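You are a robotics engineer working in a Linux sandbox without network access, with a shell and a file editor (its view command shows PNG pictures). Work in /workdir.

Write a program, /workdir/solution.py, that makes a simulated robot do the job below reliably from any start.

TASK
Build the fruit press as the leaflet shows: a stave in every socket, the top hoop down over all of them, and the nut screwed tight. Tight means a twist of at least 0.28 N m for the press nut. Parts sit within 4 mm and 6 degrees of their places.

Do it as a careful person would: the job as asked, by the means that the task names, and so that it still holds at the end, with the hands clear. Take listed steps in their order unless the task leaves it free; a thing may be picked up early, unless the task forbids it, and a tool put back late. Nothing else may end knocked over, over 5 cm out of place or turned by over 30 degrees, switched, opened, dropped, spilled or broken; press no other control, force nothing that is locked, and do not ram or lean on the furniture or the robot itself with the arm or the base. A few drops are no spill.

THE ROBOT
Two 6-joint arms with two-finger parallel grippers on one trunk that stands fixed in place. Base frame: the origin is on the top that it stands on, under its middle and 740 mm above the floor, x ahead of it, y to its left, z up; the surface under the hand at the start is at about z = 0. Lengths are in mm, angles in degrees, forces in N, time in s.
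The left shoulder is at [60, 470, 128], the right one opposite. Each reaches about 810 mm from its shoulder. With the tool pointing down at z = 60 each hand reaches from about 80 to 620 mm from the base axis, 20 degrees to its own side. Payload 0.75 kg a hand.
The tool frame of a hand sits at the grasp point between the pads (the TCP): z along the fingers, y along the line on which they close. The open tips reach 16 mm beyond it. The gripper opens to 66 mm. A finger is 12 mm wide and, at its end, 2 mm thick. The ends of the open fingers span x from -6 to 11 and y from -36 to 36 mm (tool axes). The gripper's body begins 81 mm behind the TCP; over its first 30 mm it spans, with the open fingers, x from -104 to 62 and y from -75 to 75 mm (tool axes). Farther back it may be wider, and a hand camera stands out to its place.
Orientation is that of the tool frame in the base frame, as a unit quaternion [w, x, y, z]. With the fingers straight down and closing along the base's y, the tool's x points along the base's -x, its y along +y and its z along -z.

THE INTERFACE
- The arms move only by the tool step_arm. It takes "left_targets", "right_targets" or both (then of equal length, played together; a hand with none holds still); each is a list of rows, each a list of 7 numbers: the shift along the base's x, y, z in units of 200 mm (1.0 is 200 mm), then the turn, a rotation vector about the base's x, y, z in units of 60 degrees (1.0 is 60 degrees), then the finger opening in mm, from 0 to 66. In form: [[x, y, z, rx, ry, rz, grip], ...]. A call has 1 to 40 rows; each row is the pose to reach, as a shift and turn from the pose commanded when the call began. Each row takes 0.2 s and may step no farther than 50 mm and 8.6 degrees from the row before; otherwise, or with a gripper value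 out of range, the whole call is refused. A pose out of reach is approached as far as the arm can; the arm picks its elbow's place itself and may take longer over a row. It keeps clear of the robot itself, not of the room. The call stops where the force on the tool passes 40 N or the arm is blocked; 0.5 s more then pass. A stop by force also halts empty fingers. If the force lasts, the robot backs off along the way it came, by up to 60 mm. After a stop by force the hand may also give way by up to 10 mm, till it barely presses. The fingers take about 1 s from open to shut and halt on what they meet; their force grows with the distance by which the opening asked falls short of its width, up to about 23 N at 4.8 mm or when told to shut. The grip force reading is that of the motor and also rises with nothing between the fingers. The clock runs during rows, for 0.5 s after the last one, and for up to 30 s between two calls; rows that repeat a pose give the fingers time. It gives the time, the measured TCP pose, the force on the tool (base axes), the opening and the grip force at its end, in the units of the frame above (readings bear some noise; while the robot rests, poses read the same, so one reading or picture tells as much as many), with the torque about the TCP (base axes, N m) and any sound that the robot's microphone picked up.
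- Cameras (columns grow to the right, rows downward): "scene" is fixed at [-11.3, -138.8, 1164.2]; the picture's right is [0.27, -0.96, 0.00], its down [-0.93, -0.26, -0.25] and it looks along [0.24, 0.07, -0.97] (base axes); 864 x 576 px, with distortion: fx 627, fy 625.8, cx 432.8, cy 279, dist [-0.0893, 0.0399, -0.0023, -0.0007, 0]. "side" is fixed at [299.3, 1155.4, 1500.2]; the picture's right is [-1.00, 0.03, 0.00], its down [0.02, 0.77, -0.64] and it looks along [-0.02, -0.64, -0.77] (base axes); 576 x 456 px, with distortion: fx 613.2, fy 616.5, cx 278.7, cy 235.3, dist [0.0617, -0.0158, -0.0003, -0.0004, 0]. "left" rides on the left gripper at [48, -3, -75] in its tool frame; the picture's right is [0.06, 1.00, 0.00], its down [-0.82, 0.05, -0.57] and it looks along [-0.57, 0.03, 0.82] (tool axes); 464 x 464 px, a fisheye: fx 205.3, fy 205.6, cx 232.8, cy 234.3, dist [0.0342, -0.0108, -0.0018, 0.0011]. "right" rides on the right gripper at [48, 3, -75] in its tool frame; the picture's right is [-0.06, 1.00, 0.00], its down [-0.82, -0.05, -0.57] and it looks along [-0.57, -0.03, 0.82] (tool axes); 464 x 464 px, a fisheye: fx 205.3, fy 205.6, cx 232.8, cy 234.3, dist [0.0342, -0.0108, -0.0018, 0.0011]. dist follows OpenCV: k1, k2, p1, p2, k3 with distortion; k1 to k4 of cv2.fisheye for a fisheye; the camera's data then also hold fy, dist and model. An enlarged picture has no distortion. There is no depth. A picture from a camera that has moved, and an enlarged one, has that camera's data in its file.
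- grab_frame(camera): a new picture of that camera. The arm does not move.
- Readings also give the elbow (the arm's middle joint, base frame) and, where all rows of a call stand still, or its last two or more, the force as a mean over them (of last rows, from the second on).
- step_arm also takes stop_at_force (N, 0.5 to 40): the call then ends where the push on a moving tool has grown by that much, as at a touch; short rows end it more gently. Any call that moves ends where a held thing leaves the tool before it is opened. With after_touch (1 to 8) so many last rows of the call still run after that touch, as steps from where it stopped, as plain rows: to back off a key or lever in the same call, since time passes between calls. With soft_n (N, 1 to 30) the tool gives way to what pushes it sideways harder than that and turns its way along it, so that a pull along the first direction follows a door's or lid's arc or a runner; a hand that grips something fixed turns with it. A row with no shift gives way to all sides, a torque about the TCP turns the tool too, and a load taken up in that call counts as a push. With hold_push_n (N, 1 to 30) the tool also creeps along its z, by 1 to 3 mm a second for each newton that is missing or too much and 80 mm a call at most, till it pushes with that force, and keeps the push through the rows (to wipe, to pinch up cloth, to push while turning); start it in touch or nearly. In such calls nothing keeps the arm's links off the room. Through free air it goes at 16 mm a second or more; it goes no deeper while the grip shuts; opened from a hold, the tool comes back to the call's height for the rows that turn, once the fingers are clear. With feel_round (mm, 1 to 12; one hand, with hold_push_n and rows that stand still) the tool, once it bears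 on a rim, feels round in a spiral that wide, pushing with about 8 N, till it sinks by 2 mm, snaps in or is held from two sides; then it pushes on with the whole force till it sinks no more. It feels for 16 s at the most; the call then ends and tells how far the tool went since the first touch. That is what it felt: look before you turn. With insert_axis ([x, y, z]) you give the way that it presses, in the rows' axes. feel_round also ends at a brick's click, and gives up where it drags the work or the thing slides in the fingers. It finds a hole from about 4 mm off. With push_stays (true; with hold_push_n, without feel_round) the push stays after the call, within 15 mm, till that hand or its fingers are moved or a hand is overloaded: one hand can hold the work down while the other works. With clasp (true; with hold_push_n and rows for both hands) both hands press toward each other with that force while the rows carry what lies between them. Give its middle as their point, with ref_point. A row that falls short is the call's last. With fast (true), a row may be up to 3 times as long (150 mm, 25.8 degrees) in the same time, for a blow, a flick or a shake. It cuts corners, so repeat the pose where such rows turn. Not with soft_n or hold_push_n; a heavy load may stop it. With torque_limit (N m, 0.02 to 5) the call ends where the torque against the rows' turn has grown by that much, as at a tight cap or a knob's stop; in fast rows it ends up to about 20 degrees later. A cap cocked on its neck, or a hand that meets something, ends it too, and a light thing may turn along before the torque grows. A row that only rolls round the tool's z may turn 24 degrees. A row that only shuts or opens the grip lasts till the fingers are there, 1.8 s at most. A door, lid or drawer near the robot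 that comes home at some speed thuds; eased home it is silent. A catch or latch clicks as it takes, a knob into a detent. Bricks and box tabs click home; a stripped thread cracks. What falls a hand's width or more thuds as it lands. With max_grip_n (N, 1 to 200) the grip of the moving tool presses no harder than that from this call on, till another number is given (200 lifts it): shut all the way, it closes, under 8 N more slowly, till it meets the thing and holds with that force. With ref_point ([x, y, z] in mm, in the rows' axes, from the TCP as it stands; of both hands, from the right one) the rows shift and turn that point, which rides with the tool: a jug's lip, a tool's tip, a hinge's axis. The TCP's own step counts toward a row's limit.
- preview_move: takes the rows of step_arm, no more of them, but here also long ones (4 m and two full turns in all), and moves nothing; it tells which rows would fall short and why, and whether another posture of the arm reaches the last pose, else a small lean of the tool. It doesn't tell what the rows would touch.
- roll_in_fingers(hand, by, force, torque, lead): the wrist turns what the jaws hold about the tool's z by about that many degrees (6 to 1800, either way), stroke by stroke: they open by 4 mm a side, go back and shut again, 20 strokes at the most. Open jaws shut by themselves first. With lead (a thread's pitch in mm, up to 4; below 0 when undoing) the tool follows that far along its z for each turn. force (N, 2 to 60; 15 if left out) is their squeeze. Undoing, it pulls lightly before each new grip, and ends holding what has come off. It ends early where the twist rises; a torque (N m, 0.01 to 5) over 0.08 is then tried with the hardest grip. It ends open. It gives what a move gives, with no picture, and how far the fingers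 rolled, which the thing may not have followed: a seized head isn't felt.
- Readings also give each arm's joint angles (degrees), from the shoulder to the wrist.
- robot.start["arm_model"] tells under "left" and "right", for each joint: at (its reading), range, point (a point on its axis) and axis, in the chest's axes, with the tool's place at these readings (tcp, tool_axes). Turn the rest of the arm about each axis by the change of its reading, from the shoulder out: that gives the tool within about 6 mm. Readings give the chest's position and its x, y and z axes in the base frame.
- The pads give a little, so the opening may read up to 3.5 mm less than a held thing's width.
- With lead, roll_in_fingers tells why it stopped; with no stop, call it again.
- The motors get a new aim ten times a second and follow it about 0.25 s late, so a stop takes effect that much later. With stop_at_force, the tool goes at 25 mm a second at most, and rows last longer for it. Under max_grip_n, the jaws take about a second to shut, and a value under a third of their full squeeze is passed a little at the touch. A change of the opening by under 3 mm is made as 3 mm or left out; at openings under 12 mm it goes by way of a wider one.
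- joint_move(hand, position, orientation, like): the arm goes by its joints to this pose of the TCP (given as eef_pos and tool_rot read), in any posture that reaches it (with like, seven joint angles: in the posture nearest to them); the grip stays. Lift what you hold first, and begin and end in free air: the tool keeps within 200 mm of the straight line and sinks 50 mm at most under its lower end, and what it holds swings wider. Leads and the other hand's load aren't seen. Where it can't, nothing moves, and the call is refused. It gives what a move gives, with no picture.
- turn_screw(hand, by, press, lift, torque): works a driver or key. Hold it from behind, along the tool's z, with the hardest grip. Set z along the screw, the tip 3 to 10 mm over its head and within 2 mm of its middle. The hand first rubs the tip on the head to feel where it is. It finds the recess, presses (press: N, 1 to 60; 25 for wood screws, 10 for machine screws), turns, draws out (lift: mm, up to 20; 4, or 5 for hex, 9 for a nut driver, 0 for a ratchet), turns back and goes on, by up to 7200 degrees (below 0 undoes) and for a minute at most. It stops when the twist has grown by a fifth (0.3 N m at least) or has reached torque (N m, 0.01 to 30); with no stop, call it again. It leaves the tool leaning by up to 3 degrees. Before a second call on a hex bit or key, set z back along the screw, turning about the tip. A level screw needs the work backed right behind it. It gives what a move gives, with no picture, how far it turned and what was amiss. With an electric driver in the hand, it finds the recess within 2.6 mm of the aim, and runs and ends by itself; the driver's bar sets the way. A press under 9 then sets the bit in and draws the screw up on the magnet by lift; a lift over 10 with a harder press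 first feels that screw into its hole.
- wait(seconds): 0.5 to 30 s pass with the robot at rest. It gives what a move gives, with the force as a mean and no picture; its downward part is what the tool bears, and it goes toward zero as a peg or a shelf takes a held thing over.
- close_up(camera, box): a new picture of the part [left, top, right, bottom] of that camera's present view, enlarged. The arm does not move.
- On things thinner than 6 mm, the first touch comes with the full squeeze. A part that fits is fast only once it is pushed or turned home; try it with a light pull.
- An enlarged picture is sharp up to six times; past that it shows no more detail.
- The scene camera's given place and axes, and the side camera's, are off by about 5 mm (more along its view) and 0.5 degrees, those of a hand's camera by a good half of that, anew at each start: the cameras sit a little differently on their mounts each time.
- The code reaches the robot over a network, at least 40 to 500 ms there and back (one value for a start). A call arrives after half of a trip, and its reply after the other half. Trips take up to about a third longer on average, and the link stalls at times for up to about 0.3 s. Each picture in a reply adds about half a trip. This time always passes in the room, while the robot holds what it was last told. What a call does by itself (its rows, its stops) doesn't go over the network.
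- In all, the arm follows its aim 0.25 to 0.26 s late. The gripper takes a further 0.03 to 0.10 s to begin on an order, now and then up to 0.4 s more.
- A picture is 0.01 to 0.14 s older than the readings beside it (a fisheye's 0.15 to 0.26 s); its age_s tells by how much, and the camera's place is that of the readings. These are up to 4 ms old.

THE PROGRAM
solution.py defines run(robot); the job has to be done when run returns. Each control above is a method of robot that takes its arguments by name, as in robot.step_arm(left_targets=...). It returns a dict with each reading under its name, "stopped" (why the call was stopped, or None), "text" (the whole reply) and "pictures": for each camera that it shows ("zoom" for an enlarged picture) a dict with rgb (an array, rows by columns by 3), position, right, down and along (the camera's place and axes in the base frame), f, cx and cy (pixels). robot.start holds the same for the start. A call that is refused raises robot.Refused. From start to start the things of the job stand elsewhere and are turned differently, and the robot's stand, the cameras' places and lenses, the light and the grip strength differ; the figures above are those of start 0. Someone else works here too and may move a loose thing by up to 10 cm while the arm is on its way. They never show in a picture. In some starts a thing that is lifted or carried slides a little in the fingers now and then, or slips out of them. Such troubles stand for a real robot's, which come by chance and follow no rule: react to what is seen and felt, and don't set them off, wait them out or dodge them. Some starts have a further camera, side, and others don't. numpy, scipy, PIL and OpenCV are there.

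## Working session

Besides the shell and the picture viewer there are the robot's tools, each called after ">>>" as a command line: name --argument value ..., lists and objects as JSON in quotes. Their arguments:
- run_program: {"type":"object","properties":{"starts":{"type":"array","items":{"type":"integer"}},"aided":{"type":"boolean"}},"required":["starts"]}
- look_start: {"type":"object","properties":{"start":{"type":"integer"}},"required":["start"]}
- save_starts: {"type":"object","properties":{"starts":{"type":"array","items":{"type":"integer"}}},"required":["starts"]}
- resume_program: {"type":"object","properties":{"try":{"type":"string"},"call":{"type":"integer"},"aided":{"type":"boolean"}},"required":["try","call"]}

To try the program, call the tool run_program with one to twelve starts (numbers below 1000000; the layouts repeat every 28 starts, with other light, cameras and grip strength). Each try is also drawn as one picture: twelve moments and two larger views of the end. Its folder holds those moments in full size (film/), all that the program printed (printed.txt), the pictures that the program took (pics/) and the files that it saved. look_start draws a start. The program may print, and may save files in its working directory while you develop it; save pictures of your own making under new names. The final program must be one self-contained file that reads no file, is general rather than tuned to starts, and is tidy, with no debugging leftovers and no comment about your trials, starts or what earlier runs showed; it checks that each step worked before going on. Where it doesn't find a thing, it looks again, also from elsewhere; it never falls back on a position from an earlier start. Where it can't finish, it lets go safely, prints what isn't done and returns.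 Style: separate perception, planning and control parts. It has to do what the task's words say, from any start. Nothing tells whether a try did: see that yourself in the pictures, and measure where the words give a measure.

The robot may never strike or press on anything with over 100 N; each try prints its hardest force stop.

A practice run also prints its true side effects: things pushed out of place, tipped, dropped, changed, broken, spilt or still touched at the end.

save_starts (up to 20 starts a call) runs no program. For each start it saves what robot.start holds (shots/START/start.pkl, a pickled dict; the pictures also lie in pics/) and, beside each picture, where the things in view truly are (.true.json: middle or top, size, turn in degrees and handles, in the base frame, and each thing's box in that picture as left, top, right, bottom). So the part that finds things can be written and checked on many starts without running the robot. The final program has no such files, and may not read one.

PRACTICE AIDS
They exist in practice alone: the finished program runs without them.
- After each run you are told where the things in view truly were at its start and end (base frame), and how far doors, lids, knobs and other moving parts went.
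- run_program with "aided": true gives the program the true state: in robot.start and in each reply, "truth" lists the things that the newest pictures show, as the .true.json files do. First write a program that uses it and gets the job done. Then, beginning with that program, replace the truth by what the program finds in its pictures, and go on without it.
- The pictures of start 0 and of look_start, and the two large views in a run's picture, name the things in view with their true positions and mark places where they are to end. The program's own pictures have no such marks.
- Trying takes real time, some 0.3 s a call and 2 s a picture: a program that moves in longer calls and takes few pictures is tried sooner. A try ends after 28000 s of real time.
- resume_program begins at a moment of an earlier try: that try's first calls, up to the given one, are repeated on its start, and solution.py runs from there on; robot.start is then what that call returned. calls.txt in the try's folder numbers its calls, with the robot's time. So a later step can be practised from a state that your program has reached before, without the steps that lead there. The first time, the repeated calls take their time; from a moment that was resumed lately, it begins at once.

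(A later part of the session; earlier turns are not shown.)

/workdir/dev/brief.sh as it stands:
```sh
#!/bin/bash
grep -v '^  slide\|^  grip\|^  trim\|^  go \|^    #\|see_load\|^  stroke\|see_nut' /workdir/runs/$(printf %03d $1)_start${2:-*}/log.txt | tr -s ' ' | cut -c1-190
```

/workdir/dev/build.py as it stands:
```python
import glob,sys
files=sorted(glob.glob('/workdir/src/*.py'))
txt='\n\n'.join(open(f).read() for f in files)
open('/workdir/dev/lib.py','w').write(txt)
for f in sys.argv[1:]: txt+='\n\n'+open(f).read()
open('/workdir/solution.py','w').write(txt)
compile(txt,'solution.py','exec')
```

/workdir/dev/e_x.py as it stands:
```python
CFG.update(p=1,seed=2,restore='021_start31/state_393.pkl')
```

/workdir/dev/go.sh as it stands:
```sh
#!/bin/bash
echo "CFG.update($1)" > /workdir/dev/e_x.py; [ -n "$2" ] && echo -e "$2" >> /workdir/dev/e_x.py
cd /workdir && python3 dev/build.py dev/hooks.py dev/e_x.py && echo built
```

```bash
cd /workdir; dev/brief.sh 22
```

```text
CHECKPOINT call 393
MOVE top hoop right grasp 5 cost 1.7 drop 0 from [ 298.7 -501.2 0. ] to [ 0. 0. 134.5] (0.2s)
INJECT drop top hoop r [ 85.1 -111.4 231.9] lean 0.4 w20.4 c404 t834 [ 349.1 -128.9 231.9]
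SETBACK injected drop c405 insert/hover/travel/go/follow
CHECKPOINT call 416
 #10 suspects top hoop at [289.1 -43.4 229.3] [(0.98, [418, -57, 10], 180), (0.42, [245, -22, 56], 162)] 8.8s
 #17 SECOND top hoop 0.87 at [426.3 -58.8 12.4] lean 179
SWAP top hoop right pinch 17 cost 3.6 (7.4s)
CHECKPOINT call 463
MOVE top hoop left grasp 6 cost 1.7 drop 0 from [442.4 480.2 7.6] to [ 0. 0. 134.5] (0.2s)
 peck=True l [ -0.4 -0.4 138.3] lean 1.1 w19.9 c487 t1016 +6 
 MISFIT top hoop 0.40 [ -1.2 1.4 -180. -0. 0.4 -0.5]
CHECKPOINT call 491
MOVE press plate right grasp 2 cost 4.3 drop 60 from [ 351.9 -230.8 0. ] to [ 0. 0. 55.] (4.2s)
INJECT drop press plate r [ 96.1 -204.4 177.7] lean 1.0 w41.2 c505 t1061 [ 360. -221.9 177.7]
SETBACK injected drop c506 insert/hover/travel/go/follow
CHECKPOINT call 516
 #41 suspects press plate at [ 353.7 -130.5 215.5] [(0.95, [355, -224, 9], 0)] 9.2s
 #45 SECOND press plate 0.90 at [ 358.8 -227.4 12.8] lean 1
MOVE press plate right grasp 1 cost 4.7 drop 60 from [ 358.8 -227.3 0.3] to [ 0. 0. 55.] (6.4s)
 peck=True r [ -0.4 1.1 184.5] lean 0.5 w40.9 c547 t1148 +7 
 MISFIT press plate 0.54 [ 1.1 -0.4 60. -1.3 2. 0.8]
CHECKPOINT call 551
MOVE press block right grasp 5 cost 3.6 drop 24 from [ 193.7 -292. 0. ] to [ 0. 0. 80.] (0.5s)
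INJECT drop press block r [ -68.4 -266.4 65.4] lean 1.4 w39.2 c562 t1183 [ 195.4 -283.7 65.4]
SETBACK injected drop c563 insert/hover/travel/go/follow
CHECKPOINT call 572
 #61 suspects press block at [ 197.9 -277.7 130.4] [(0.91, [193, -286, 16], 180)] 12.6s
 #65 SECOND press block 0.96 at [ 194.9 -281.3 15.5] lean 179
MOVE press block right grasp 6 cost 5.2 drop 30 from [ 194.9 -281.1 -4. ] to [ 0. 0. 80.] (0.5s)
 peck=True r [ 1.1 0.8 183.9] lean 0.4 w39.5 c602 t1264 +7 
 MISFIT press block 0.52 [-0.1 -0.2 0.1 -0.7 0.8 2.3]
CHECKPOINT call 606
MOVE press block right grasp 3 cost 4.9 drop 0 from [ 60.2 -320.5 0. ] to [ 0. 0. 119.] (0.1s)
SETBACK the press block is not seen where it should be c613 advance/take/approach/close_in/locate
CHECKPOINT call 619
 #79 candidates press block [(-32, -304, 90), (707, -379, 85), (705, -405, 82), (690, -571, 151), (360, 652, 180)] 1.6s
 FOUND press block [ -32. -305.8 0. ] yaw 89 lean 0
MOVE press block right grasp 4 cost 3.3 drop 0 from [ -32. -305.8 0. ] to [ 0. 0. 119.] (0.1s)
INJECT drop press block r [-187.5 -95.7 177.4] lean 0.8 w39.2 c635 t1330 [ 76.5 -112.8 177.4]
SETBACK injected drop c636 insert/hover/travel/go/follow
CHECKPOINT call 644
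 #88 suspects press block at [162.7 -74.9 225.6] [(0.89, [77, -112, 14], 1)] 12.5s
 #92 SECOND press block 0.95 at [ 75.8 -112.2 17.3] lean 1
MOVE press block right grasp 6 cost 4.3 drop 0 from [ 76. -111.8 -2.2] to [ 0. 0. 119.] (0.2s)
 peck=True r [ 1.4 0.9 182.7] lean 0.7 w39.5 c673 t1410 +7 
 MISFIT press block 0.35 [-0.1 -0.2 -0. 1. 0.3 1.6]
CHECKPOINT call 677
MOVE washer left grasp 3 cost 2.5 drop 12 from [449.1 76.7 0. ] to [ 0. 0. 158.] (0.3s)
INJECT drop washer l [ 96.8 34.6 219.2] lean 0.6 w36.1 c689 t1453 [361. 17.1 219.2]
SETBACK injected drop c690 insert/hover/travel/go/follow
CHECKPOINT call 697
 #105 suspects washer at [252.4 -22.8 224.3] [] 5.2s
 #110 candidates washer [(508, 60, 0), (508, 60, 0), (510, 60, 0), (424, 716, 0)] 1.1s
 #111 suspects washer at [507.7 59.6 4. ] [(0.98, [511, 60, 2], 0)] 4.9s
 #114 SECOND washer 0.95 at [515.5 63.1 2.8] lean 1
MOVE washer left grasp 4 cost 3.1 drop 12 from [515.5 63.1 -1.7] to [ 0. 0. 158.] (0.1s)
 peck=False l [ 0.1 -0.5 187.9] lean 0.6 w36.1 c732 t1536 +7 
 peck=True l [ 0.7 -0.5 179.8] lean 1.4 w36.1 c741 t1549 +7 
 MISFIT washer 0.16 [ 0. 0.5 -75. 0.2 0.1 0.7]
CHECKPOINT call 745
MOVE press nut left grasp 4 cost 3.1 drop 0 from [304.9 421. 0. ] to [ 0. 0. 179.] (0.1s)
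INJECT drop press nut l [ 70.4 400.8 126.7] lean 0.4 w31.4 c755 t1582 [335. 383.3 126.7]
SETBACK injected drop c756 insert/hover/travel/go/follow
CHECKPOINT call 762
 #127 suspects press nut at [359.5 307.7 166.3] [(0.93, [338, 358, 10], 0), (0.7, [273, 189, 159], 106), (0.62, [203, 192, 124], 105), (0.6, [291, 218, 62], 106)] 20.4s
 #134 SECOND press nut 0.92 at [340.1 361.9 15. ] lean 1
MOVE press nut left grasp 9 cost 3.7 drop 0 from [340.1 362.1 3. ] to [ 0. 0. 179.] (0.1s)
 peck=True l [ 0.6 0.2 181.5] lean 1.0 w29.1 c797 t1669 +7 
 MISFIT press nut 0.16 [ 0.2 0.2 -44. 0. 0.7 -0.6]
CHECKPOINT call 801
 ! step_arm stopped in row 19 (right hand): the torque grew by the amount asked; the commanded pose is now the measured one | 0, 0.0, 1.0]] stopped in row 19 (right hand): the torque grew by
END calls 893 clock 2001 cpu 200
```

View /workdir/runs/022_start31/film.png

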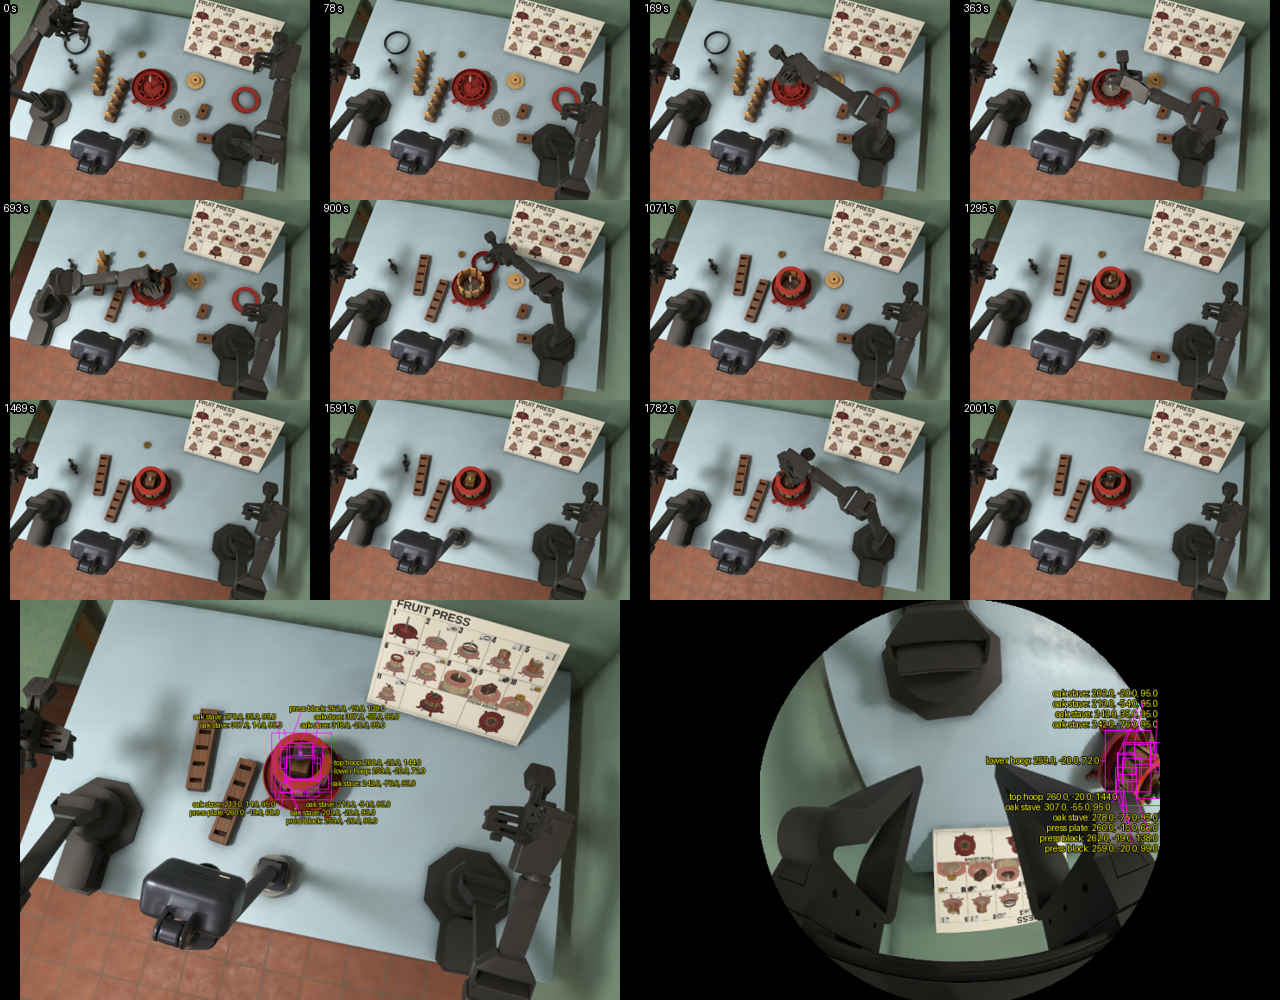

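```bash
cd /workdir && dev/go.sh "p=1,seed=3,restore='021_start32/state_40.pkl',fills=8,share=(0.45,0.98)"
```

```text
built
```

>>> resume_program --try "021_start32" --call 40

```text
start 32: the program ran to its end; ended at 867 s after 383 calls; force stops 0; side effects: none; picture: runs/023_start32/film.png
truly, at the start (base frame, mm): strainer disc middle [476.0, -3.0, 8.0], turned -161.0 degrees; lower hoop middle [477.0, 366.0, 10.0], turned 3.0 degrees; top hoop middle [350.0, -353.0, 10.0], turned -85.0 degrees; oak stave middle [293.0, 151.0, 61.0], turned -8.0 degrees; oak stave middle [338.0, 145.0, 61.0], turned -8.0 degrees; oak stave middle [383.0, 139.0, 61.0], turned -8.0 degrees; oak stave middle [427.0, 133.0, 61.0], turned -8.0 degrees; oak stave middle [472.0, 127.0, 61.0], turned -8.0 degrees; oak stave middle [278.0, 240.0, 61.0], turned 1.0 degrees; oak stave middle [323.0, 241.0, 61.0], turned 1.0 degrees; oak stave middle [368.0, 242.0, 61.0], turned 1.0 degrees; oak stave middle [413.0, 242.0, 61.0], turned 1.0 degrees; oak stave middle [458.0, 243.0, 61.0], turned 1.0 degrees; press plate middle [336.0, -192.0, 13.0], turned 21.0 degrees; press block middle [81.0, -132.0, 20.0], turned -174.0 degrees; press block middle [154.0, -284.0, 20.0], turned 50.0 degrees
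truly, at the end (base frame, mm): strainer disc middle [309.0, -19.0, 48.0], turned -122.0 degrees; lower hoop middle [309.0, -20.0, 72.0], turned -29.0 degrees; top hoop middle [350.0, -353.0, 10.0], turned -85.0 degrees; oak stave middle [309.0, 145.0, 76.0], turned 172.0 degrees; oak stave middle [342.0, 144.0, 61.0], turned -7.0 degrees; oak stave middle [378.0, 140.0, 61.0], turned -7.0 degrees; oak stave middle [431.0, 133.0, 61.0], turned -7.0 degrees; oak stave middle [292.0, -36.0, 70.0], turned 4.0 degrees; oak stave middle [278.0, 240.0, 61.0], turned 1.0 degrees; oak stave middle [323.0, 247.0, 62.0], turned 1.0 degrees; oak stave middle [368.0, 242.0, 61.0], turned 1.0 degrees; oak stave middle [413.0, 243.0, 61.0], turned 1.0 degrees; oak stave middle [458.0, 243.0, 61.0], turned 1.0 degrees; press plate middle [336.0, -192.0, 13.0], turned 21.0 degrees; press block middle [81.0, -132.0, 20.0], turned -174.0 degrees; press block middle [154.0, -284.0, 20.0], turned 50.0 degrees
Setback: injected drop
Setback: injected drop
Setback: injected drop
Setback: injected drop
Setback: the stave has slid in the fingers
Traceback (most recent call last):
  File "solution.py", line 2110, in <genexpr>
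    return max((pair for pair in pairs if self.world.could_lie(kind, pair[1])), key=lambda pair: pair[0], default=(0, None))
                                          ~~~~~~~~~~~~~~~~~~~~^^^^^^^^^^^^^^^
  File "solution.py", line 1467, in could_lie
    points, core, obstacles = carry(T, part_skin(kind)), carry(T, kind.shape.core), self.obstacles()
                              ~~~~~^^^^^^^^^^^^^^^^^^^^
  File "solution.py", line 88, in carry
    return np.asarray(points, float) @ T[:3, :3].T + T[:3, 3]
                                       ~^^^^^^^^
TypeError: 'NoneType' object is not subscriptable
```

```bash
cd /workdir; dev/brief.sh 23
```

```text
CHECKPOINT call 40
MOVE strainer disc left grasp 4 cost 5.2 drop 12 from [476. -3.1 0. ] to [-0. -0. 40.] (1.8s)
INJECT drop strainer disc l [163.3 21.7 155.7] lean 1.3 w25.5 c51 t114 [479.9 1.4 155.7]
SETBACK injected drop c52 insert/hover/travel/go/follow
CHECKPOINT call 65
 #12 suspects strainer disc at [452.3 -16.5 199.7] [(0.89, [474, -3, 3], 0)] 9.1s
 #16 SECOND strainer disc 0.87 at [481.5 0.3 7.6] lean 0
MOVE strainer disc right grasp 3 cost 5.8 drop 60 from [481.4 0.3 0.1] to [-0. -0. 40.] (1.6s)
 peck=True r [ -0.4 0. 181.2] lean 1.4 w27.4 c97 t192 +7 
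 MISFIT strainer disc 0.58 [ 0.2 -0. 60. -2. -1.2 1.9]
CHECKPOINT call 101
MOVE lower hoop left grasp 3 cost 5.2 drop 5 from [475.7 365.7 0. ] to [-0. -0. 62.] (2.2s)
INJECT drop lower hoop l [128.7 188.9 208.8] lean 3.8 w2.2 c112 t230 [445.2 168.6 208.8]
SETBACK injected drop c113 insert/hover/travel/go/follow
CHECKPOINT call 125
 #34 suspects lower hoop at [400.6 82. 219.5] [(0.9, [464, 147, 22], 167)] 8.2s
 #38 SECOND lower hoop 0.88 at [469.8 147.2 31.2] lean 167
MOVE lower hoop left grasp 3 cost 6.4 drop 5 from [467.7 146.7 21.4] to [-0. -0. 62.] (3.2s)
 peck=True l [-0.6 0.7 62.1] lean 0.5 w3.1 c150 t297 +2 
 MISFIT lower hoop 0.40 [ 0.1 -0.1 15. 1. 1.3 -0.6]
CHECKPOINT call 154
MOVE stave left grasp 10 cost 4.7 drop 2.5 from [467.5 125.6 6. ] to [ 17.8 -54.8 40. ] (1.3s)
INJECT drop stave l [ 55.6 -16.7 137.6] lean 1.4 w26.9 c166 t325 [372.2 -37. 137.6]
SETBACK injected drop c167 insert/hover/travel/go/follow
CHECKPOINT call 179
 #58 suspects stave at [337.7 -74.7 194.9] [(0.51, [294, -42, 100], 7), (0.51, [321, -50, 71], 8), (0.43, [295, -47, 61], 8)] 15.0s
 #66 suspects stave at [294.3 -41.7 100.1] [(0.65, [299, -37, 71], 116), (0.47, [280, -27, 74], 145)] 15.9s
 #70 SECOND stave 0.65 at [299. -36.9 71.3] lean 116
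 #73 suspects stave at [321.5 -49.8 70.9] [(0.53, [291, -41, 97], 79), (0.52, [274, -24, 51], 20), (0.44, [315, -60, 53], 26)] 17.6s
 #77 SECOND stave 0.53 at [291.4 -40.7 97.1] lean 79
 #80 suspects stave at [295.3 -46.9 60.8] [(0.68, [298, -36, 68], 64), (0.46, [329, -46, 53], 27)] 14.0s
 #84 SECOND stave 0.68 at [298.5 -35.8 68.5] lean 64
 #85 candidates stave [(261, 143, 176), (245, 227, 14), (492, -320, -5), (492, -340, 22)] 1.2s
 #86 suspects stave at [260.8 143.3 0. ] [(0.77, [338, 145, 53], 0), (0.67, [293, 151, 55], 180), (0.37, [285, -35, 72], 136)] 20.7s
 #94 suspects stave at [338.2 145.3 53.2] [(0.79, [429, 130, 60], 2), (0.69, [360, 252, 48], 153), (0.66, [369, 149, 148], 86), (0.57, [460, 249, 41], 37)] 16.3s
 #98 SECOND stave 0.69 at [359.9 252.2 48. ] lean 153
 #101 suspects stave at [293. 150.8 54.5] [(0.7, [370, 141, 72], 18), (0.68, [367, 239, 49], 34), (0.63, [408, 124, 44], 114), (0.6, [418, 245, 47], 49)] 15.6s
 #105 SECOND stave 0.70 at [369.5 141.2 71.6] lean 18
 #108 suspects stave at [285.2 -34.7 72.4] [(0.82, [298, -37, 67], 64), (0.65, [273, -24, 71], 30)] 16.8s
 #112 SECOND stave 0.82 at [298.5 -36.6 66.7] lean 64
MOVE stave right grasp 6 cost 4.8 drop 0 from [285.7 148.3 6. ] to [ 17.8 -54.8 40. ] (5.6s)
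INJECT drop stave r [ -9.2 109.6 244.3] lean 10.0 w8.7 c262 t570 [307.3 89.3 244.3]
SETBACK injected drop c263 insert/hover/travel/go/follow
CHECKPOINT call 276
 #127 suspects stave at [318.3 22.3 302.4] [(0.99, [332, 169, 15], 90), (0.91, [346, 144, 53], 178), (0.43, [299, -43, 104], 10), (0.41, [311, 137, 57], 170)] 21.7s
 #136 SECOND stave 0.88 at [320.8 166.3 45.7] lean 89
MOVE stave left grasp 167 cost 5.7 drop 0 RELAY from [338.2 218.4 45. ] to [ 49.1 438. 14. ] (10.9s)
CHECKPOINT call 307
MOVE stave left grasp 7 cost 5.7 drop 0 RELAY from [365.3 418.5 13.8] to [-57.6 0. 40. ] (6.6s)
 peck=False l [-52.6 -0.1 67.8] lean 0.5 w10.1 c329 t715 +7 
 peck=False l [-49.5 2.6 59.7] lean 1.0 w9.0 c339 t726 +7 
 peck=False l [-57.4 -1.5 62.6] lean 0.7 w8.7 c349 t737 +7 
 peck=False l [-55.7 -7.2 64.3] lean 1.0 w8.7 c359 t747 +7 
SETBACK the stave has slid in the fingers c367 persist/advance/leave/insert/stance_as_held
 peck=True l [-17.4 171.4 15.2] lean 0.3 w8.7 c378 t774 +4 
SETBACK the stave is not seen where it should be c383 persist/free_hands/put_down/leave/locate
 #172 suspects stave at [298.5 -36.6 66.7] [(0.87, [292, -36, 62], 70), (0.72, [288, -36, 71], 111), (0.39, [288, -40, 145], 24)] 16.5s
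 #179 SECOND stave 0.91 at [298.3 -35.7 73.3] lean 71
CHECKPOINT call 405
 #180 suspects stave at [300.2 150.3 59.3] [(0.89, [380, 141, 54], 7), (0.57, [280, 134, 142], 98), (0.56, [326, 250, 51], 7), (0.49, [318, 147, 58], 91), (0.48, [249, 221, 188], 161)] 19.6s
 #189 suspects stave at [379.6 140.5 54.4] [(0.69, [385, 244, 34], 137), (0.63, [336, 151, 78], 63), (0.5, [304, 156, 94], 33), (0.37, [298, 160, 35], 18)] 17.3s
Traceback (most recent call last):
 File "solution.py", line 2625, in run
 try: _G.get('experiment',_run)(robot)
 ~~~~~~~~~~~~~~~~~~~~~~~~~^^^^^^^
 File "solution.py", line 2649, in resumed
 try: b.build()
 ~~~~~~~^^
 File "solution.py", line 2470, in build
 self.fill(hardest(self.world, seats))
 ~~~~~~~~~^^^^^^^^^^^^^^^^^^^^^^^^^^^^
 File "solution.py", line 2634, in fill
 _fill(self,seat); CFG['fills']-=1
 ~~~~~^^^^^^^^^^^
 File "solution.py", line 2412, in fill
 if not self.persist(lambda: self.advance(seat), lambda: self.world.filled(seat), 14):
 ~~~~~~~~~~~~^^^^^^^^^^^^^^^^^^^^^^^^^^^^^^^^^^^^^^^^^^^^^^^^^^^^^^^^^^^^^^^^^
 File "solution.py", line 2399, in persist
 action()
 ~~~~~~^^
 File "solution.py", line 2412, in <lambda>
 if not self.persist(lambda: self.advance(seat), lambda: self.world.filled(seat), 14):
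 ~~~~~~~~~~~~^^^^^^
 File "solution.py", line 2616, in f
 return g(self,*a)
 File "solution.py", line 2374, in advance
 self.find(world.missing(seat.kind, *((RACK, EMPTY_RACK) if seat.kind is STAVE else ())))
 ~~~~~~~~~^^^^^^^^^^^^^^^^^^^^^^^^^^^^^^^^^^^^^^^^^^^^^^^^^^^^^^^^^^^^^^^^^^^^^^^^^^^^^^^
 File "solution.py", line 2134, in find
 self.trace(thing)
 ~~~~~~~~~~^^^^^^^
 File "solution.py", line 2126, in trace
 score, T = max((score, T), self.second_look(thing.kind, pairs, view.eye), key=lambda pair: pair[0])
 ~~~~~~~~~~~~~~~~^^^^^^^^^^^^^^^^^^^^^^^^^^^^^
 File "solution.py", line 2536, in second_look
 s,T=_second(self,kind,pairs,eye); note(' #%d SECOND %s %.2f'%(len(LOG)-1,kind.name,s),'' if T is None else 'at %s lean %.0f'%(kind.middle(T),lean_of(T))); return s,T
 ~~~~~~~^^^^^^^^^^^^^^^^^^^^^
 File "solution.py", line 2117, in second_look
 return found if found[0] > SURE else best([found, *itertools.chain(*suspects(view, kind, middle, known))])
 ~~~~^^^^^^^^^^^^^^^^^^^^^^^^^^^^^^^^^^^^^^^^^^^^^^^^^^^^^^^^^^^^^^^^^
 File "solution.py", line 2110, in best
 return max((pair for pair in pairs if self.world.could_lie(kind, pair[1])), key=lambda pair: pair[0], default=(0, None))
 File "solution.py", line 2110, in <genexpr>
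 return max((pair for pair in pairs if self.world.could_lie(kind, pair[1])), key=lambda pair: pair[0], default=(0, None))
 ~~~~~~~~~~~~~~~~~~~~^^^^^^^^^^^^^^^
 File "solution.py", line 1467, in could_lie
 points, core, obstacles = carry(T, part_skin(kind)), carry(T, kind.shape.core), self.obstacles()
 ~~~~~^^^^^^^^^^^^^^^^^^^^
 File "solution.py", line 88, in carry
 return np.asarray(points, float) @ T[:3, :3].T + T[:3, 3]
 ~^^^^^^^^
TypeError: 'NoneType' object is not subscriptable
END calls 423 clock 849 cpu 353
```

View /workdir/runs/023_start32/film.png

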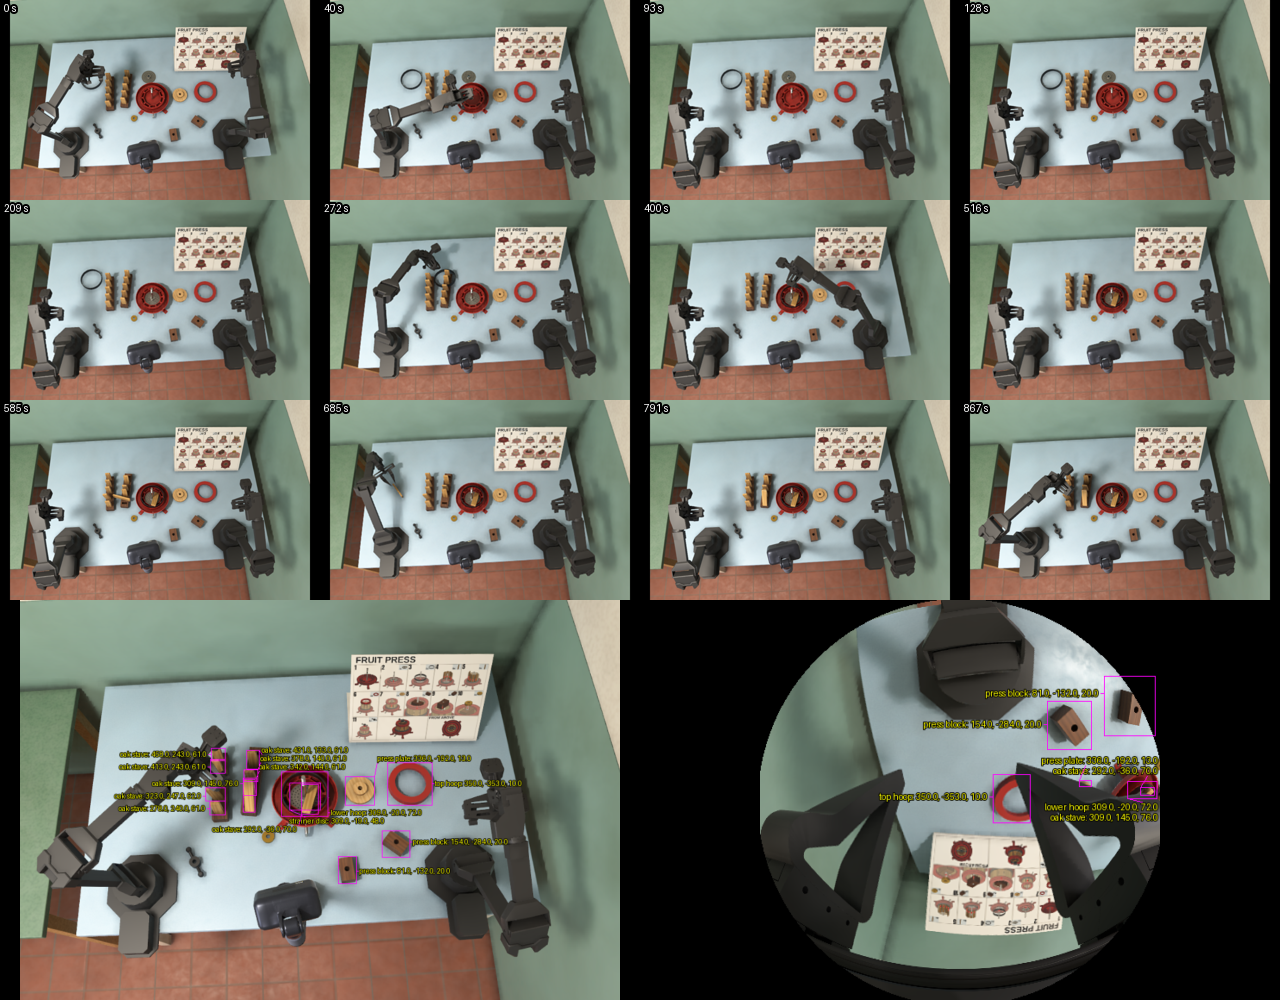

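```bash
cd /workdir && awk '/CHECKPOINT call 307/,/CHECKPOINT call 405/' runs/023_start32/log.txt | cut -c1-150 | grep -v '^  slide\|^  trim'; cd dev; python3 dv.py 023_start32 109 110 178 179 158 159 160 161; cat dv.py
```

```text
CHECKPOINT call 307
MOVE stave left grasp 7 cost 5.7 drop 0 RELAY from [365.3 418.5  13.8] to [-57.6   0.   40. ] (6.6s)
  go l [136.3 503.3  68. ] lean 49.9 w17.9 c308 t682 +1 
  grip l [136.2 503.3  68. ] lean 49.9 w25.8 c309 t683 +1 
    #141 STAVE 0.94 n225 [ 1.2 -0.5  0.3  1.5  1.6 -4. ]
    #142 STAVE 0.95 n226 [ 0.   0.1  0.  -1.  -0.3 -0.6]
  grip l [138.3 504.5  16.8] lean 48.9 w8.7 c315 t689 +1 
    #143 STAVE 0.97 n177 [-0.3 -0.3  0.  -0.7 -0.1  0.5]
  see_load l [ 49.3 440.3  40.8] lean 88.5 w8.7 c317 t692 +1 [0.4 0.  0.4 0.  0.1 0.2]
  go l [-57.1  -0.7  93.2] lean 0.7 w8.7 c319 t704 +2 
    #144 STAVE 0.88 n187 [ 0.4  0.4 -0.8  0.4  0.6 -0.5]
  see_load l [-57.5   0.6  92.7] lean 0.6 w8.7 c320 t704 +1 [ 0.  -0.4  1.1  0.1 -0.7 -0.1]
    #145 PRESS 0.88 n256 [ 0.2  0.1 -0.1  0.5 -0.1 -1.3]
  peck=False l [-52.6  -0.1  67.8] lean 0.5 w10.1 c329 t715 +7 
    #146 STAVE 0.73 n158 [-6.3 -3.2 -3.  -0.7  1.1  2.7]
    #147 STAVE 0.78 n160 [-5.1 -3.4 -3.6 -1.4  1.4  6.3]
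  see_load l [-52.   -4.6  78.2] lean 5.7 w9.0 c332 t717 +2 [ 5.1  3.   4.5  1.6 -1.5 -6.7]
  peck=False l [-49.5   2.6  59.7] lean 1.0 w9.0 c339 t726 +7 
    #148 STAVE 0.70 n164 [-2.7  1.6  1.6  1.1  0.1  0. ]
    #149 STAVE 0.59 n123 [-10.4   2.1  -0.6   2.   -2.8   1.4]
  see_load l [-58.3   2.8  62.2] lean 2.3 w9.0 c342 t728 +2 [ 7.8  1.2  3.   0.3 -1.7 -6.8]
  peck=False l [-57.4  -1.5  62.6] lean 0.7 w8.7 c349 t737 +7 
    #150 STAVE 0.60 n140 [1.8 0.3 0.1 0.  0.1 2.6]
    #151 STAVE 0.51 n60 [ -4.1 -13.9   0.4  -7.5  -3.8   4.2]
  see_load l [-65.4   5.6  68. ] lean 3.1 w9.0 c352 t738 +2 [ 6.2  0.9  2.8  0.4 -2.3 -9.2]
  peck=False l [-55.7  -7.2  64.3] lean 1.0 w8.7 c359 t747 +7 
    #152 STAVE 0.52 n109 [-3.9 -1.6 -2.8 -1.3  0.2  0.3]
    #153 STAVE 0.54 n64 [ -3.9 -13.3   0.6  -5.9  -4.4   0.6]
  see_load l [-45.5 -12.5  69.3] lean 13.4 w8.7 c362 t749 +2 [ 10.5  13.9   1.3   6.6   2.1 -10.8]
  go l [-67.1   0.6  62.4] lean 3.8 w8.7 c363 t754 +1 
    #154 STAVE 0.61 n71 [ 1.6 -6.1  0.   0.7  0.3  0. ]
    #155 STAVE 0.63 n72 [ 1.3 -8.4  2.4 -2.1  2.   3.3]
  see_load l [-56.4   4.6  65.2] lean 7.3 w8.7 c365 t754 +2 [  9.7  21.9  -2.5   8.5  -0.3 -15. ]
    #156 PRESS 0.87 n268 [-0.3 -0.2  0.   0.8 -0.3  1.3]
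SETBACK the stave has slid in the fingers c367 persist/advance/leave/insert/stance_as_held
  grip l [-66.8   3.6  68. ] lean 2.7 w8.7 c368 t759 +1 
  go l [-25.1 171.9  51.4] lean 1.2 w8.7 c369 t765 +1 
    #157 STAVE 0.63 n72 [ 5.9 -2.3 -0.7  1.5  3.2 -1.8]
    #158 STAVE 0.62 n72 [ 4.  -3.3  0.1 -0.4  5.  -3.8]
  see_load l [-20.2 183.9  49.9] lean 6.6 w8.7 c371 t765 +2 [  3.5  23.2  -3.2   7.5  -3.5 -13.5]
    #159 other 0.66 n229 [-0.9 -1.1  0.5 10.3  0.   1.7]
    #160 other 0.71 n250 [-1.1 -1.7  0.7 10.8 -0.4  1.3]
  peck=True l [-17.4 171.4  15.2] lean 0.3 w8.7 c378 t774 +4 
  grip l [ -4.9 169.8 115.8] lean 42.6 w17.9 c380 t776 +1 
    #161 STAVE 0.30 n58 [-1.1  1.1 -2.6  0.8 -0.2 -2.5]
    #162 STAVE 0.36 n67 [  2.1  -1.5  -3.1  -2.1  -7.6 -18.9]
SETBACK the stave is not seen where it should be c383 persist/free_hands/put_down/leave/locate
  go l [-179.2  487.1  282.4] lean 4.4 w17.9 c384 t786 +1 
    #163 EMPTY_RACK 0.75 n202 [  1.2   0.8  -0.7  -6.5   1.  -12.6]
    #164 EMPTY_RACK 0.90 n159 [ 1.4 -0.5  0.  -0.3  0.4  3.9]
    #165 TOP_HOOP 0.99 n387 [ 0.  -0.   0.   0.  -0.  -2.5]
    #166 PLATE 0.96 n408 [ 0.  -0.2  0.   0.1 -0.  -5.8]
    #167 BLOCK 0.88 n220 [ 0.7 -0.8  0.1  0.  -0.2 -8.6]
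    #168 BLOCK 0.91 n227 [ -0.2  -0.   -0.   -0.2   0.  -11.6]
    #169 NUT 0.97 n291 [-0.1 -0.3 -0.  -0.2 -0.1 -5. ]
    #170 WASHER 0.96 n164 [ 0.  -0.   0.   0.2  0.1 -5.4]
    #171 STAVE 0.44 n71 [-0.2 -0.1 -0.6 -2.7 -0.3 -4.5]
    #173 scored [(np.float64(0.03), [323, -74, 63], 8), (np.float64(0.02), [343, -67, 52], 1)]
    #174 scored [(np.float64(0.0), [372, -55, 52], 0), (np.float64(0.0), [357, -57, 78], 3)]
    #175 scored [(np.float64(0.87), [292, -36, 62], 70), (np.float64(0.52), [260, -37, 146], 112), (np.float64(0.49), [297, -35, 41], 123)]
    #176 scored [(np.float64(0.72), [288, -36, 71], 111), (np.float64(0.38), [284, -13, 67], 8), (np.float64(0.28), [262, -30, 96], 8)]
    #177 scored [(np.float64(0.39), [288, -40, 145], 24), (np.float64(0.28), [331, -46, 49], 153), (np.float64(0.26), [327, -35, 53], 156)]
   #172 suspects stave at [298.5 -36.6  66.7] [(0.87, [292, -36, 62], 70), (0.72, [288, -36, 71], 111), (0.39, [288, -40, 145], 24)] 16.5s
  go r [-24.6 -15.1 261.4] lean 0.5 w65.8 c402 t814 +1 
  grip r [-24.7 -15.2 262.2] lean 0.5 w65.8 c403 t815 +1 
    #178 PRESS 0.85 n602 [ 0.3  0.2 -0.1  1.   1.   0.4]
    #179 scored [(np.float64(0.91), [298, -36, 73], 71), (np.float64(0.9), [298, -36, 73], 71), (np.float64(0.89), [298, -36, 74], 70)]
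   #179 SECOND stave 0.91 at [298.3 -35.7  73.3] lean 71
CHECKPOINT call 405
import sys; sys.path.insert(0,'/workdir/dev')
from fitgeo import *; import pickle,glob
def img(e): return e['image'] if 'image' in e else cv2.imdecode(e['png'],1)
def mkview(e):
    c=e['camera']; v=View(dict(right=c[:3,0],down=c[:3,1],along=c[:3,2],position=c[:3,3],rgb=img(e),f=e['focal'][0],fy=e['focal'][1],cx=e['centre'][0],cy=e['centre'][1],model=e['lens'],dist=e['distortion'])); return v
def getlog(n,start=None): return pickle.load(open(glob.glob('/workdir/runs/%03d_start%s/log.pkl'%(n,'*' if start is None else start))[0],'rb'))
def show(L,idx,cols=4,h=400,scale=1,dots=True):
    ims=[]
    for i in idx:
        e=L[i]; im=cv2.resize(img(e),None,fx=scale,fy=scale,interpolation=cv2.INTER_CUBIC)
        if dots:
            for p in e.get('px',[]): cv2.circle(im,tuple(int(round(c*16)) for c in (p+.5)*scale-.5),10,(0,255,0),-1,cv2.LINE_AA,4)
        ims.append(im)
    sheet(ims,['%d %s %.2f'%(i,L[i]['name'],L[i].get('support',0)) for i in idx],cols=cols,h=h)
if __name__=='__main__':
    a=sys.argv[1].split(':'); L=getlog(int(a[0]),a[1] if len(a)>1 else None); idx=[int(x) for x in sys.argv[2:]]; show(L,idx,cols=min(4,len(idx)),h=400 if len(idx)>3 else 560,scale=1 if len(idx)>3 else 2)Traceback (most recent call last):
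  File "/workdir/dev/dv.py", line 16, in <module>
    a=sys.argv[1].split(':'); L=getlog(int(a[0]),a[1] if len(a)>1 else None); idx=[int(x) for x in sys.argv[2:]]; show(L,idx,cols=min(4,len(idx)),h=400 if len(idx)>3 else 560,scale=1 if len(idx)>3 else 2)
                                       ~~~^^^^^^
ValueError: invalid literal for int() with base 10: '023_start32'
```

View /workdir/v/a.png

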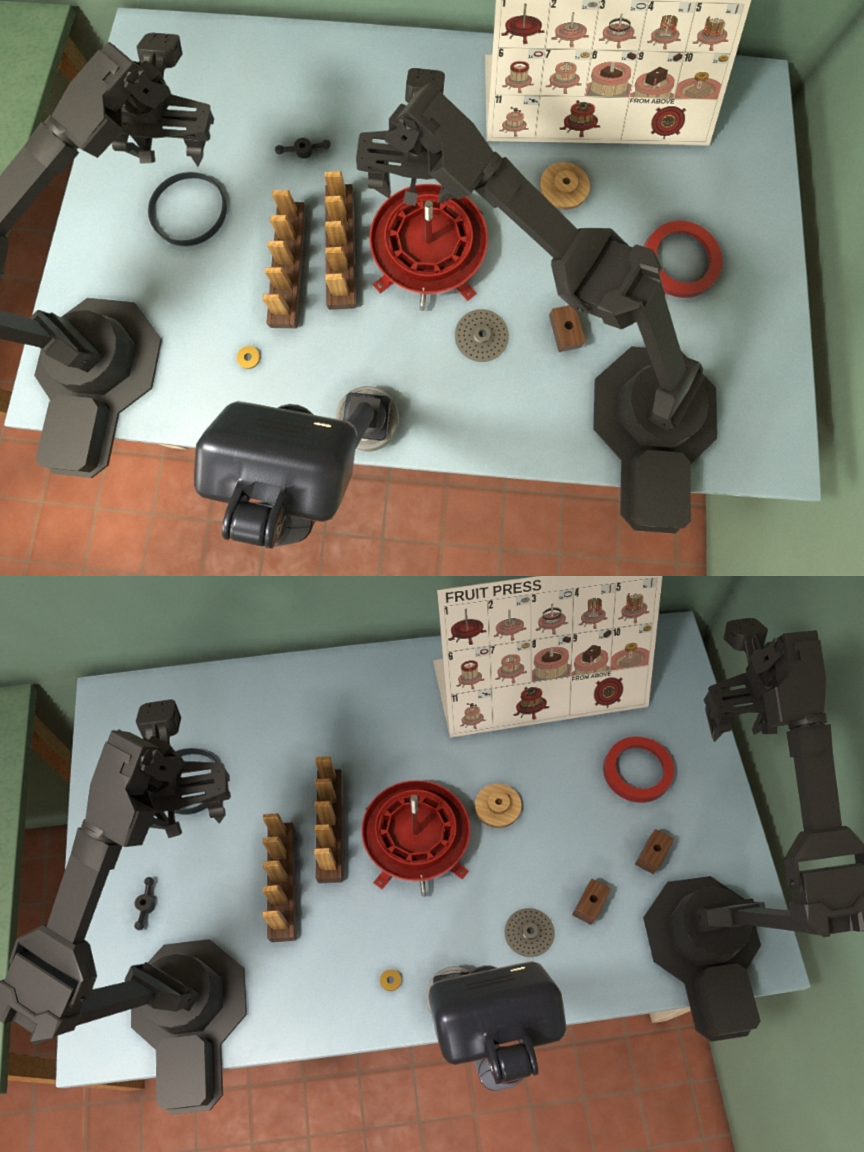

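```bash
cd /workdir/dev; python3 dv.py 23 112 175 179 178 146 147 153 158
```

```text
(no output)
```

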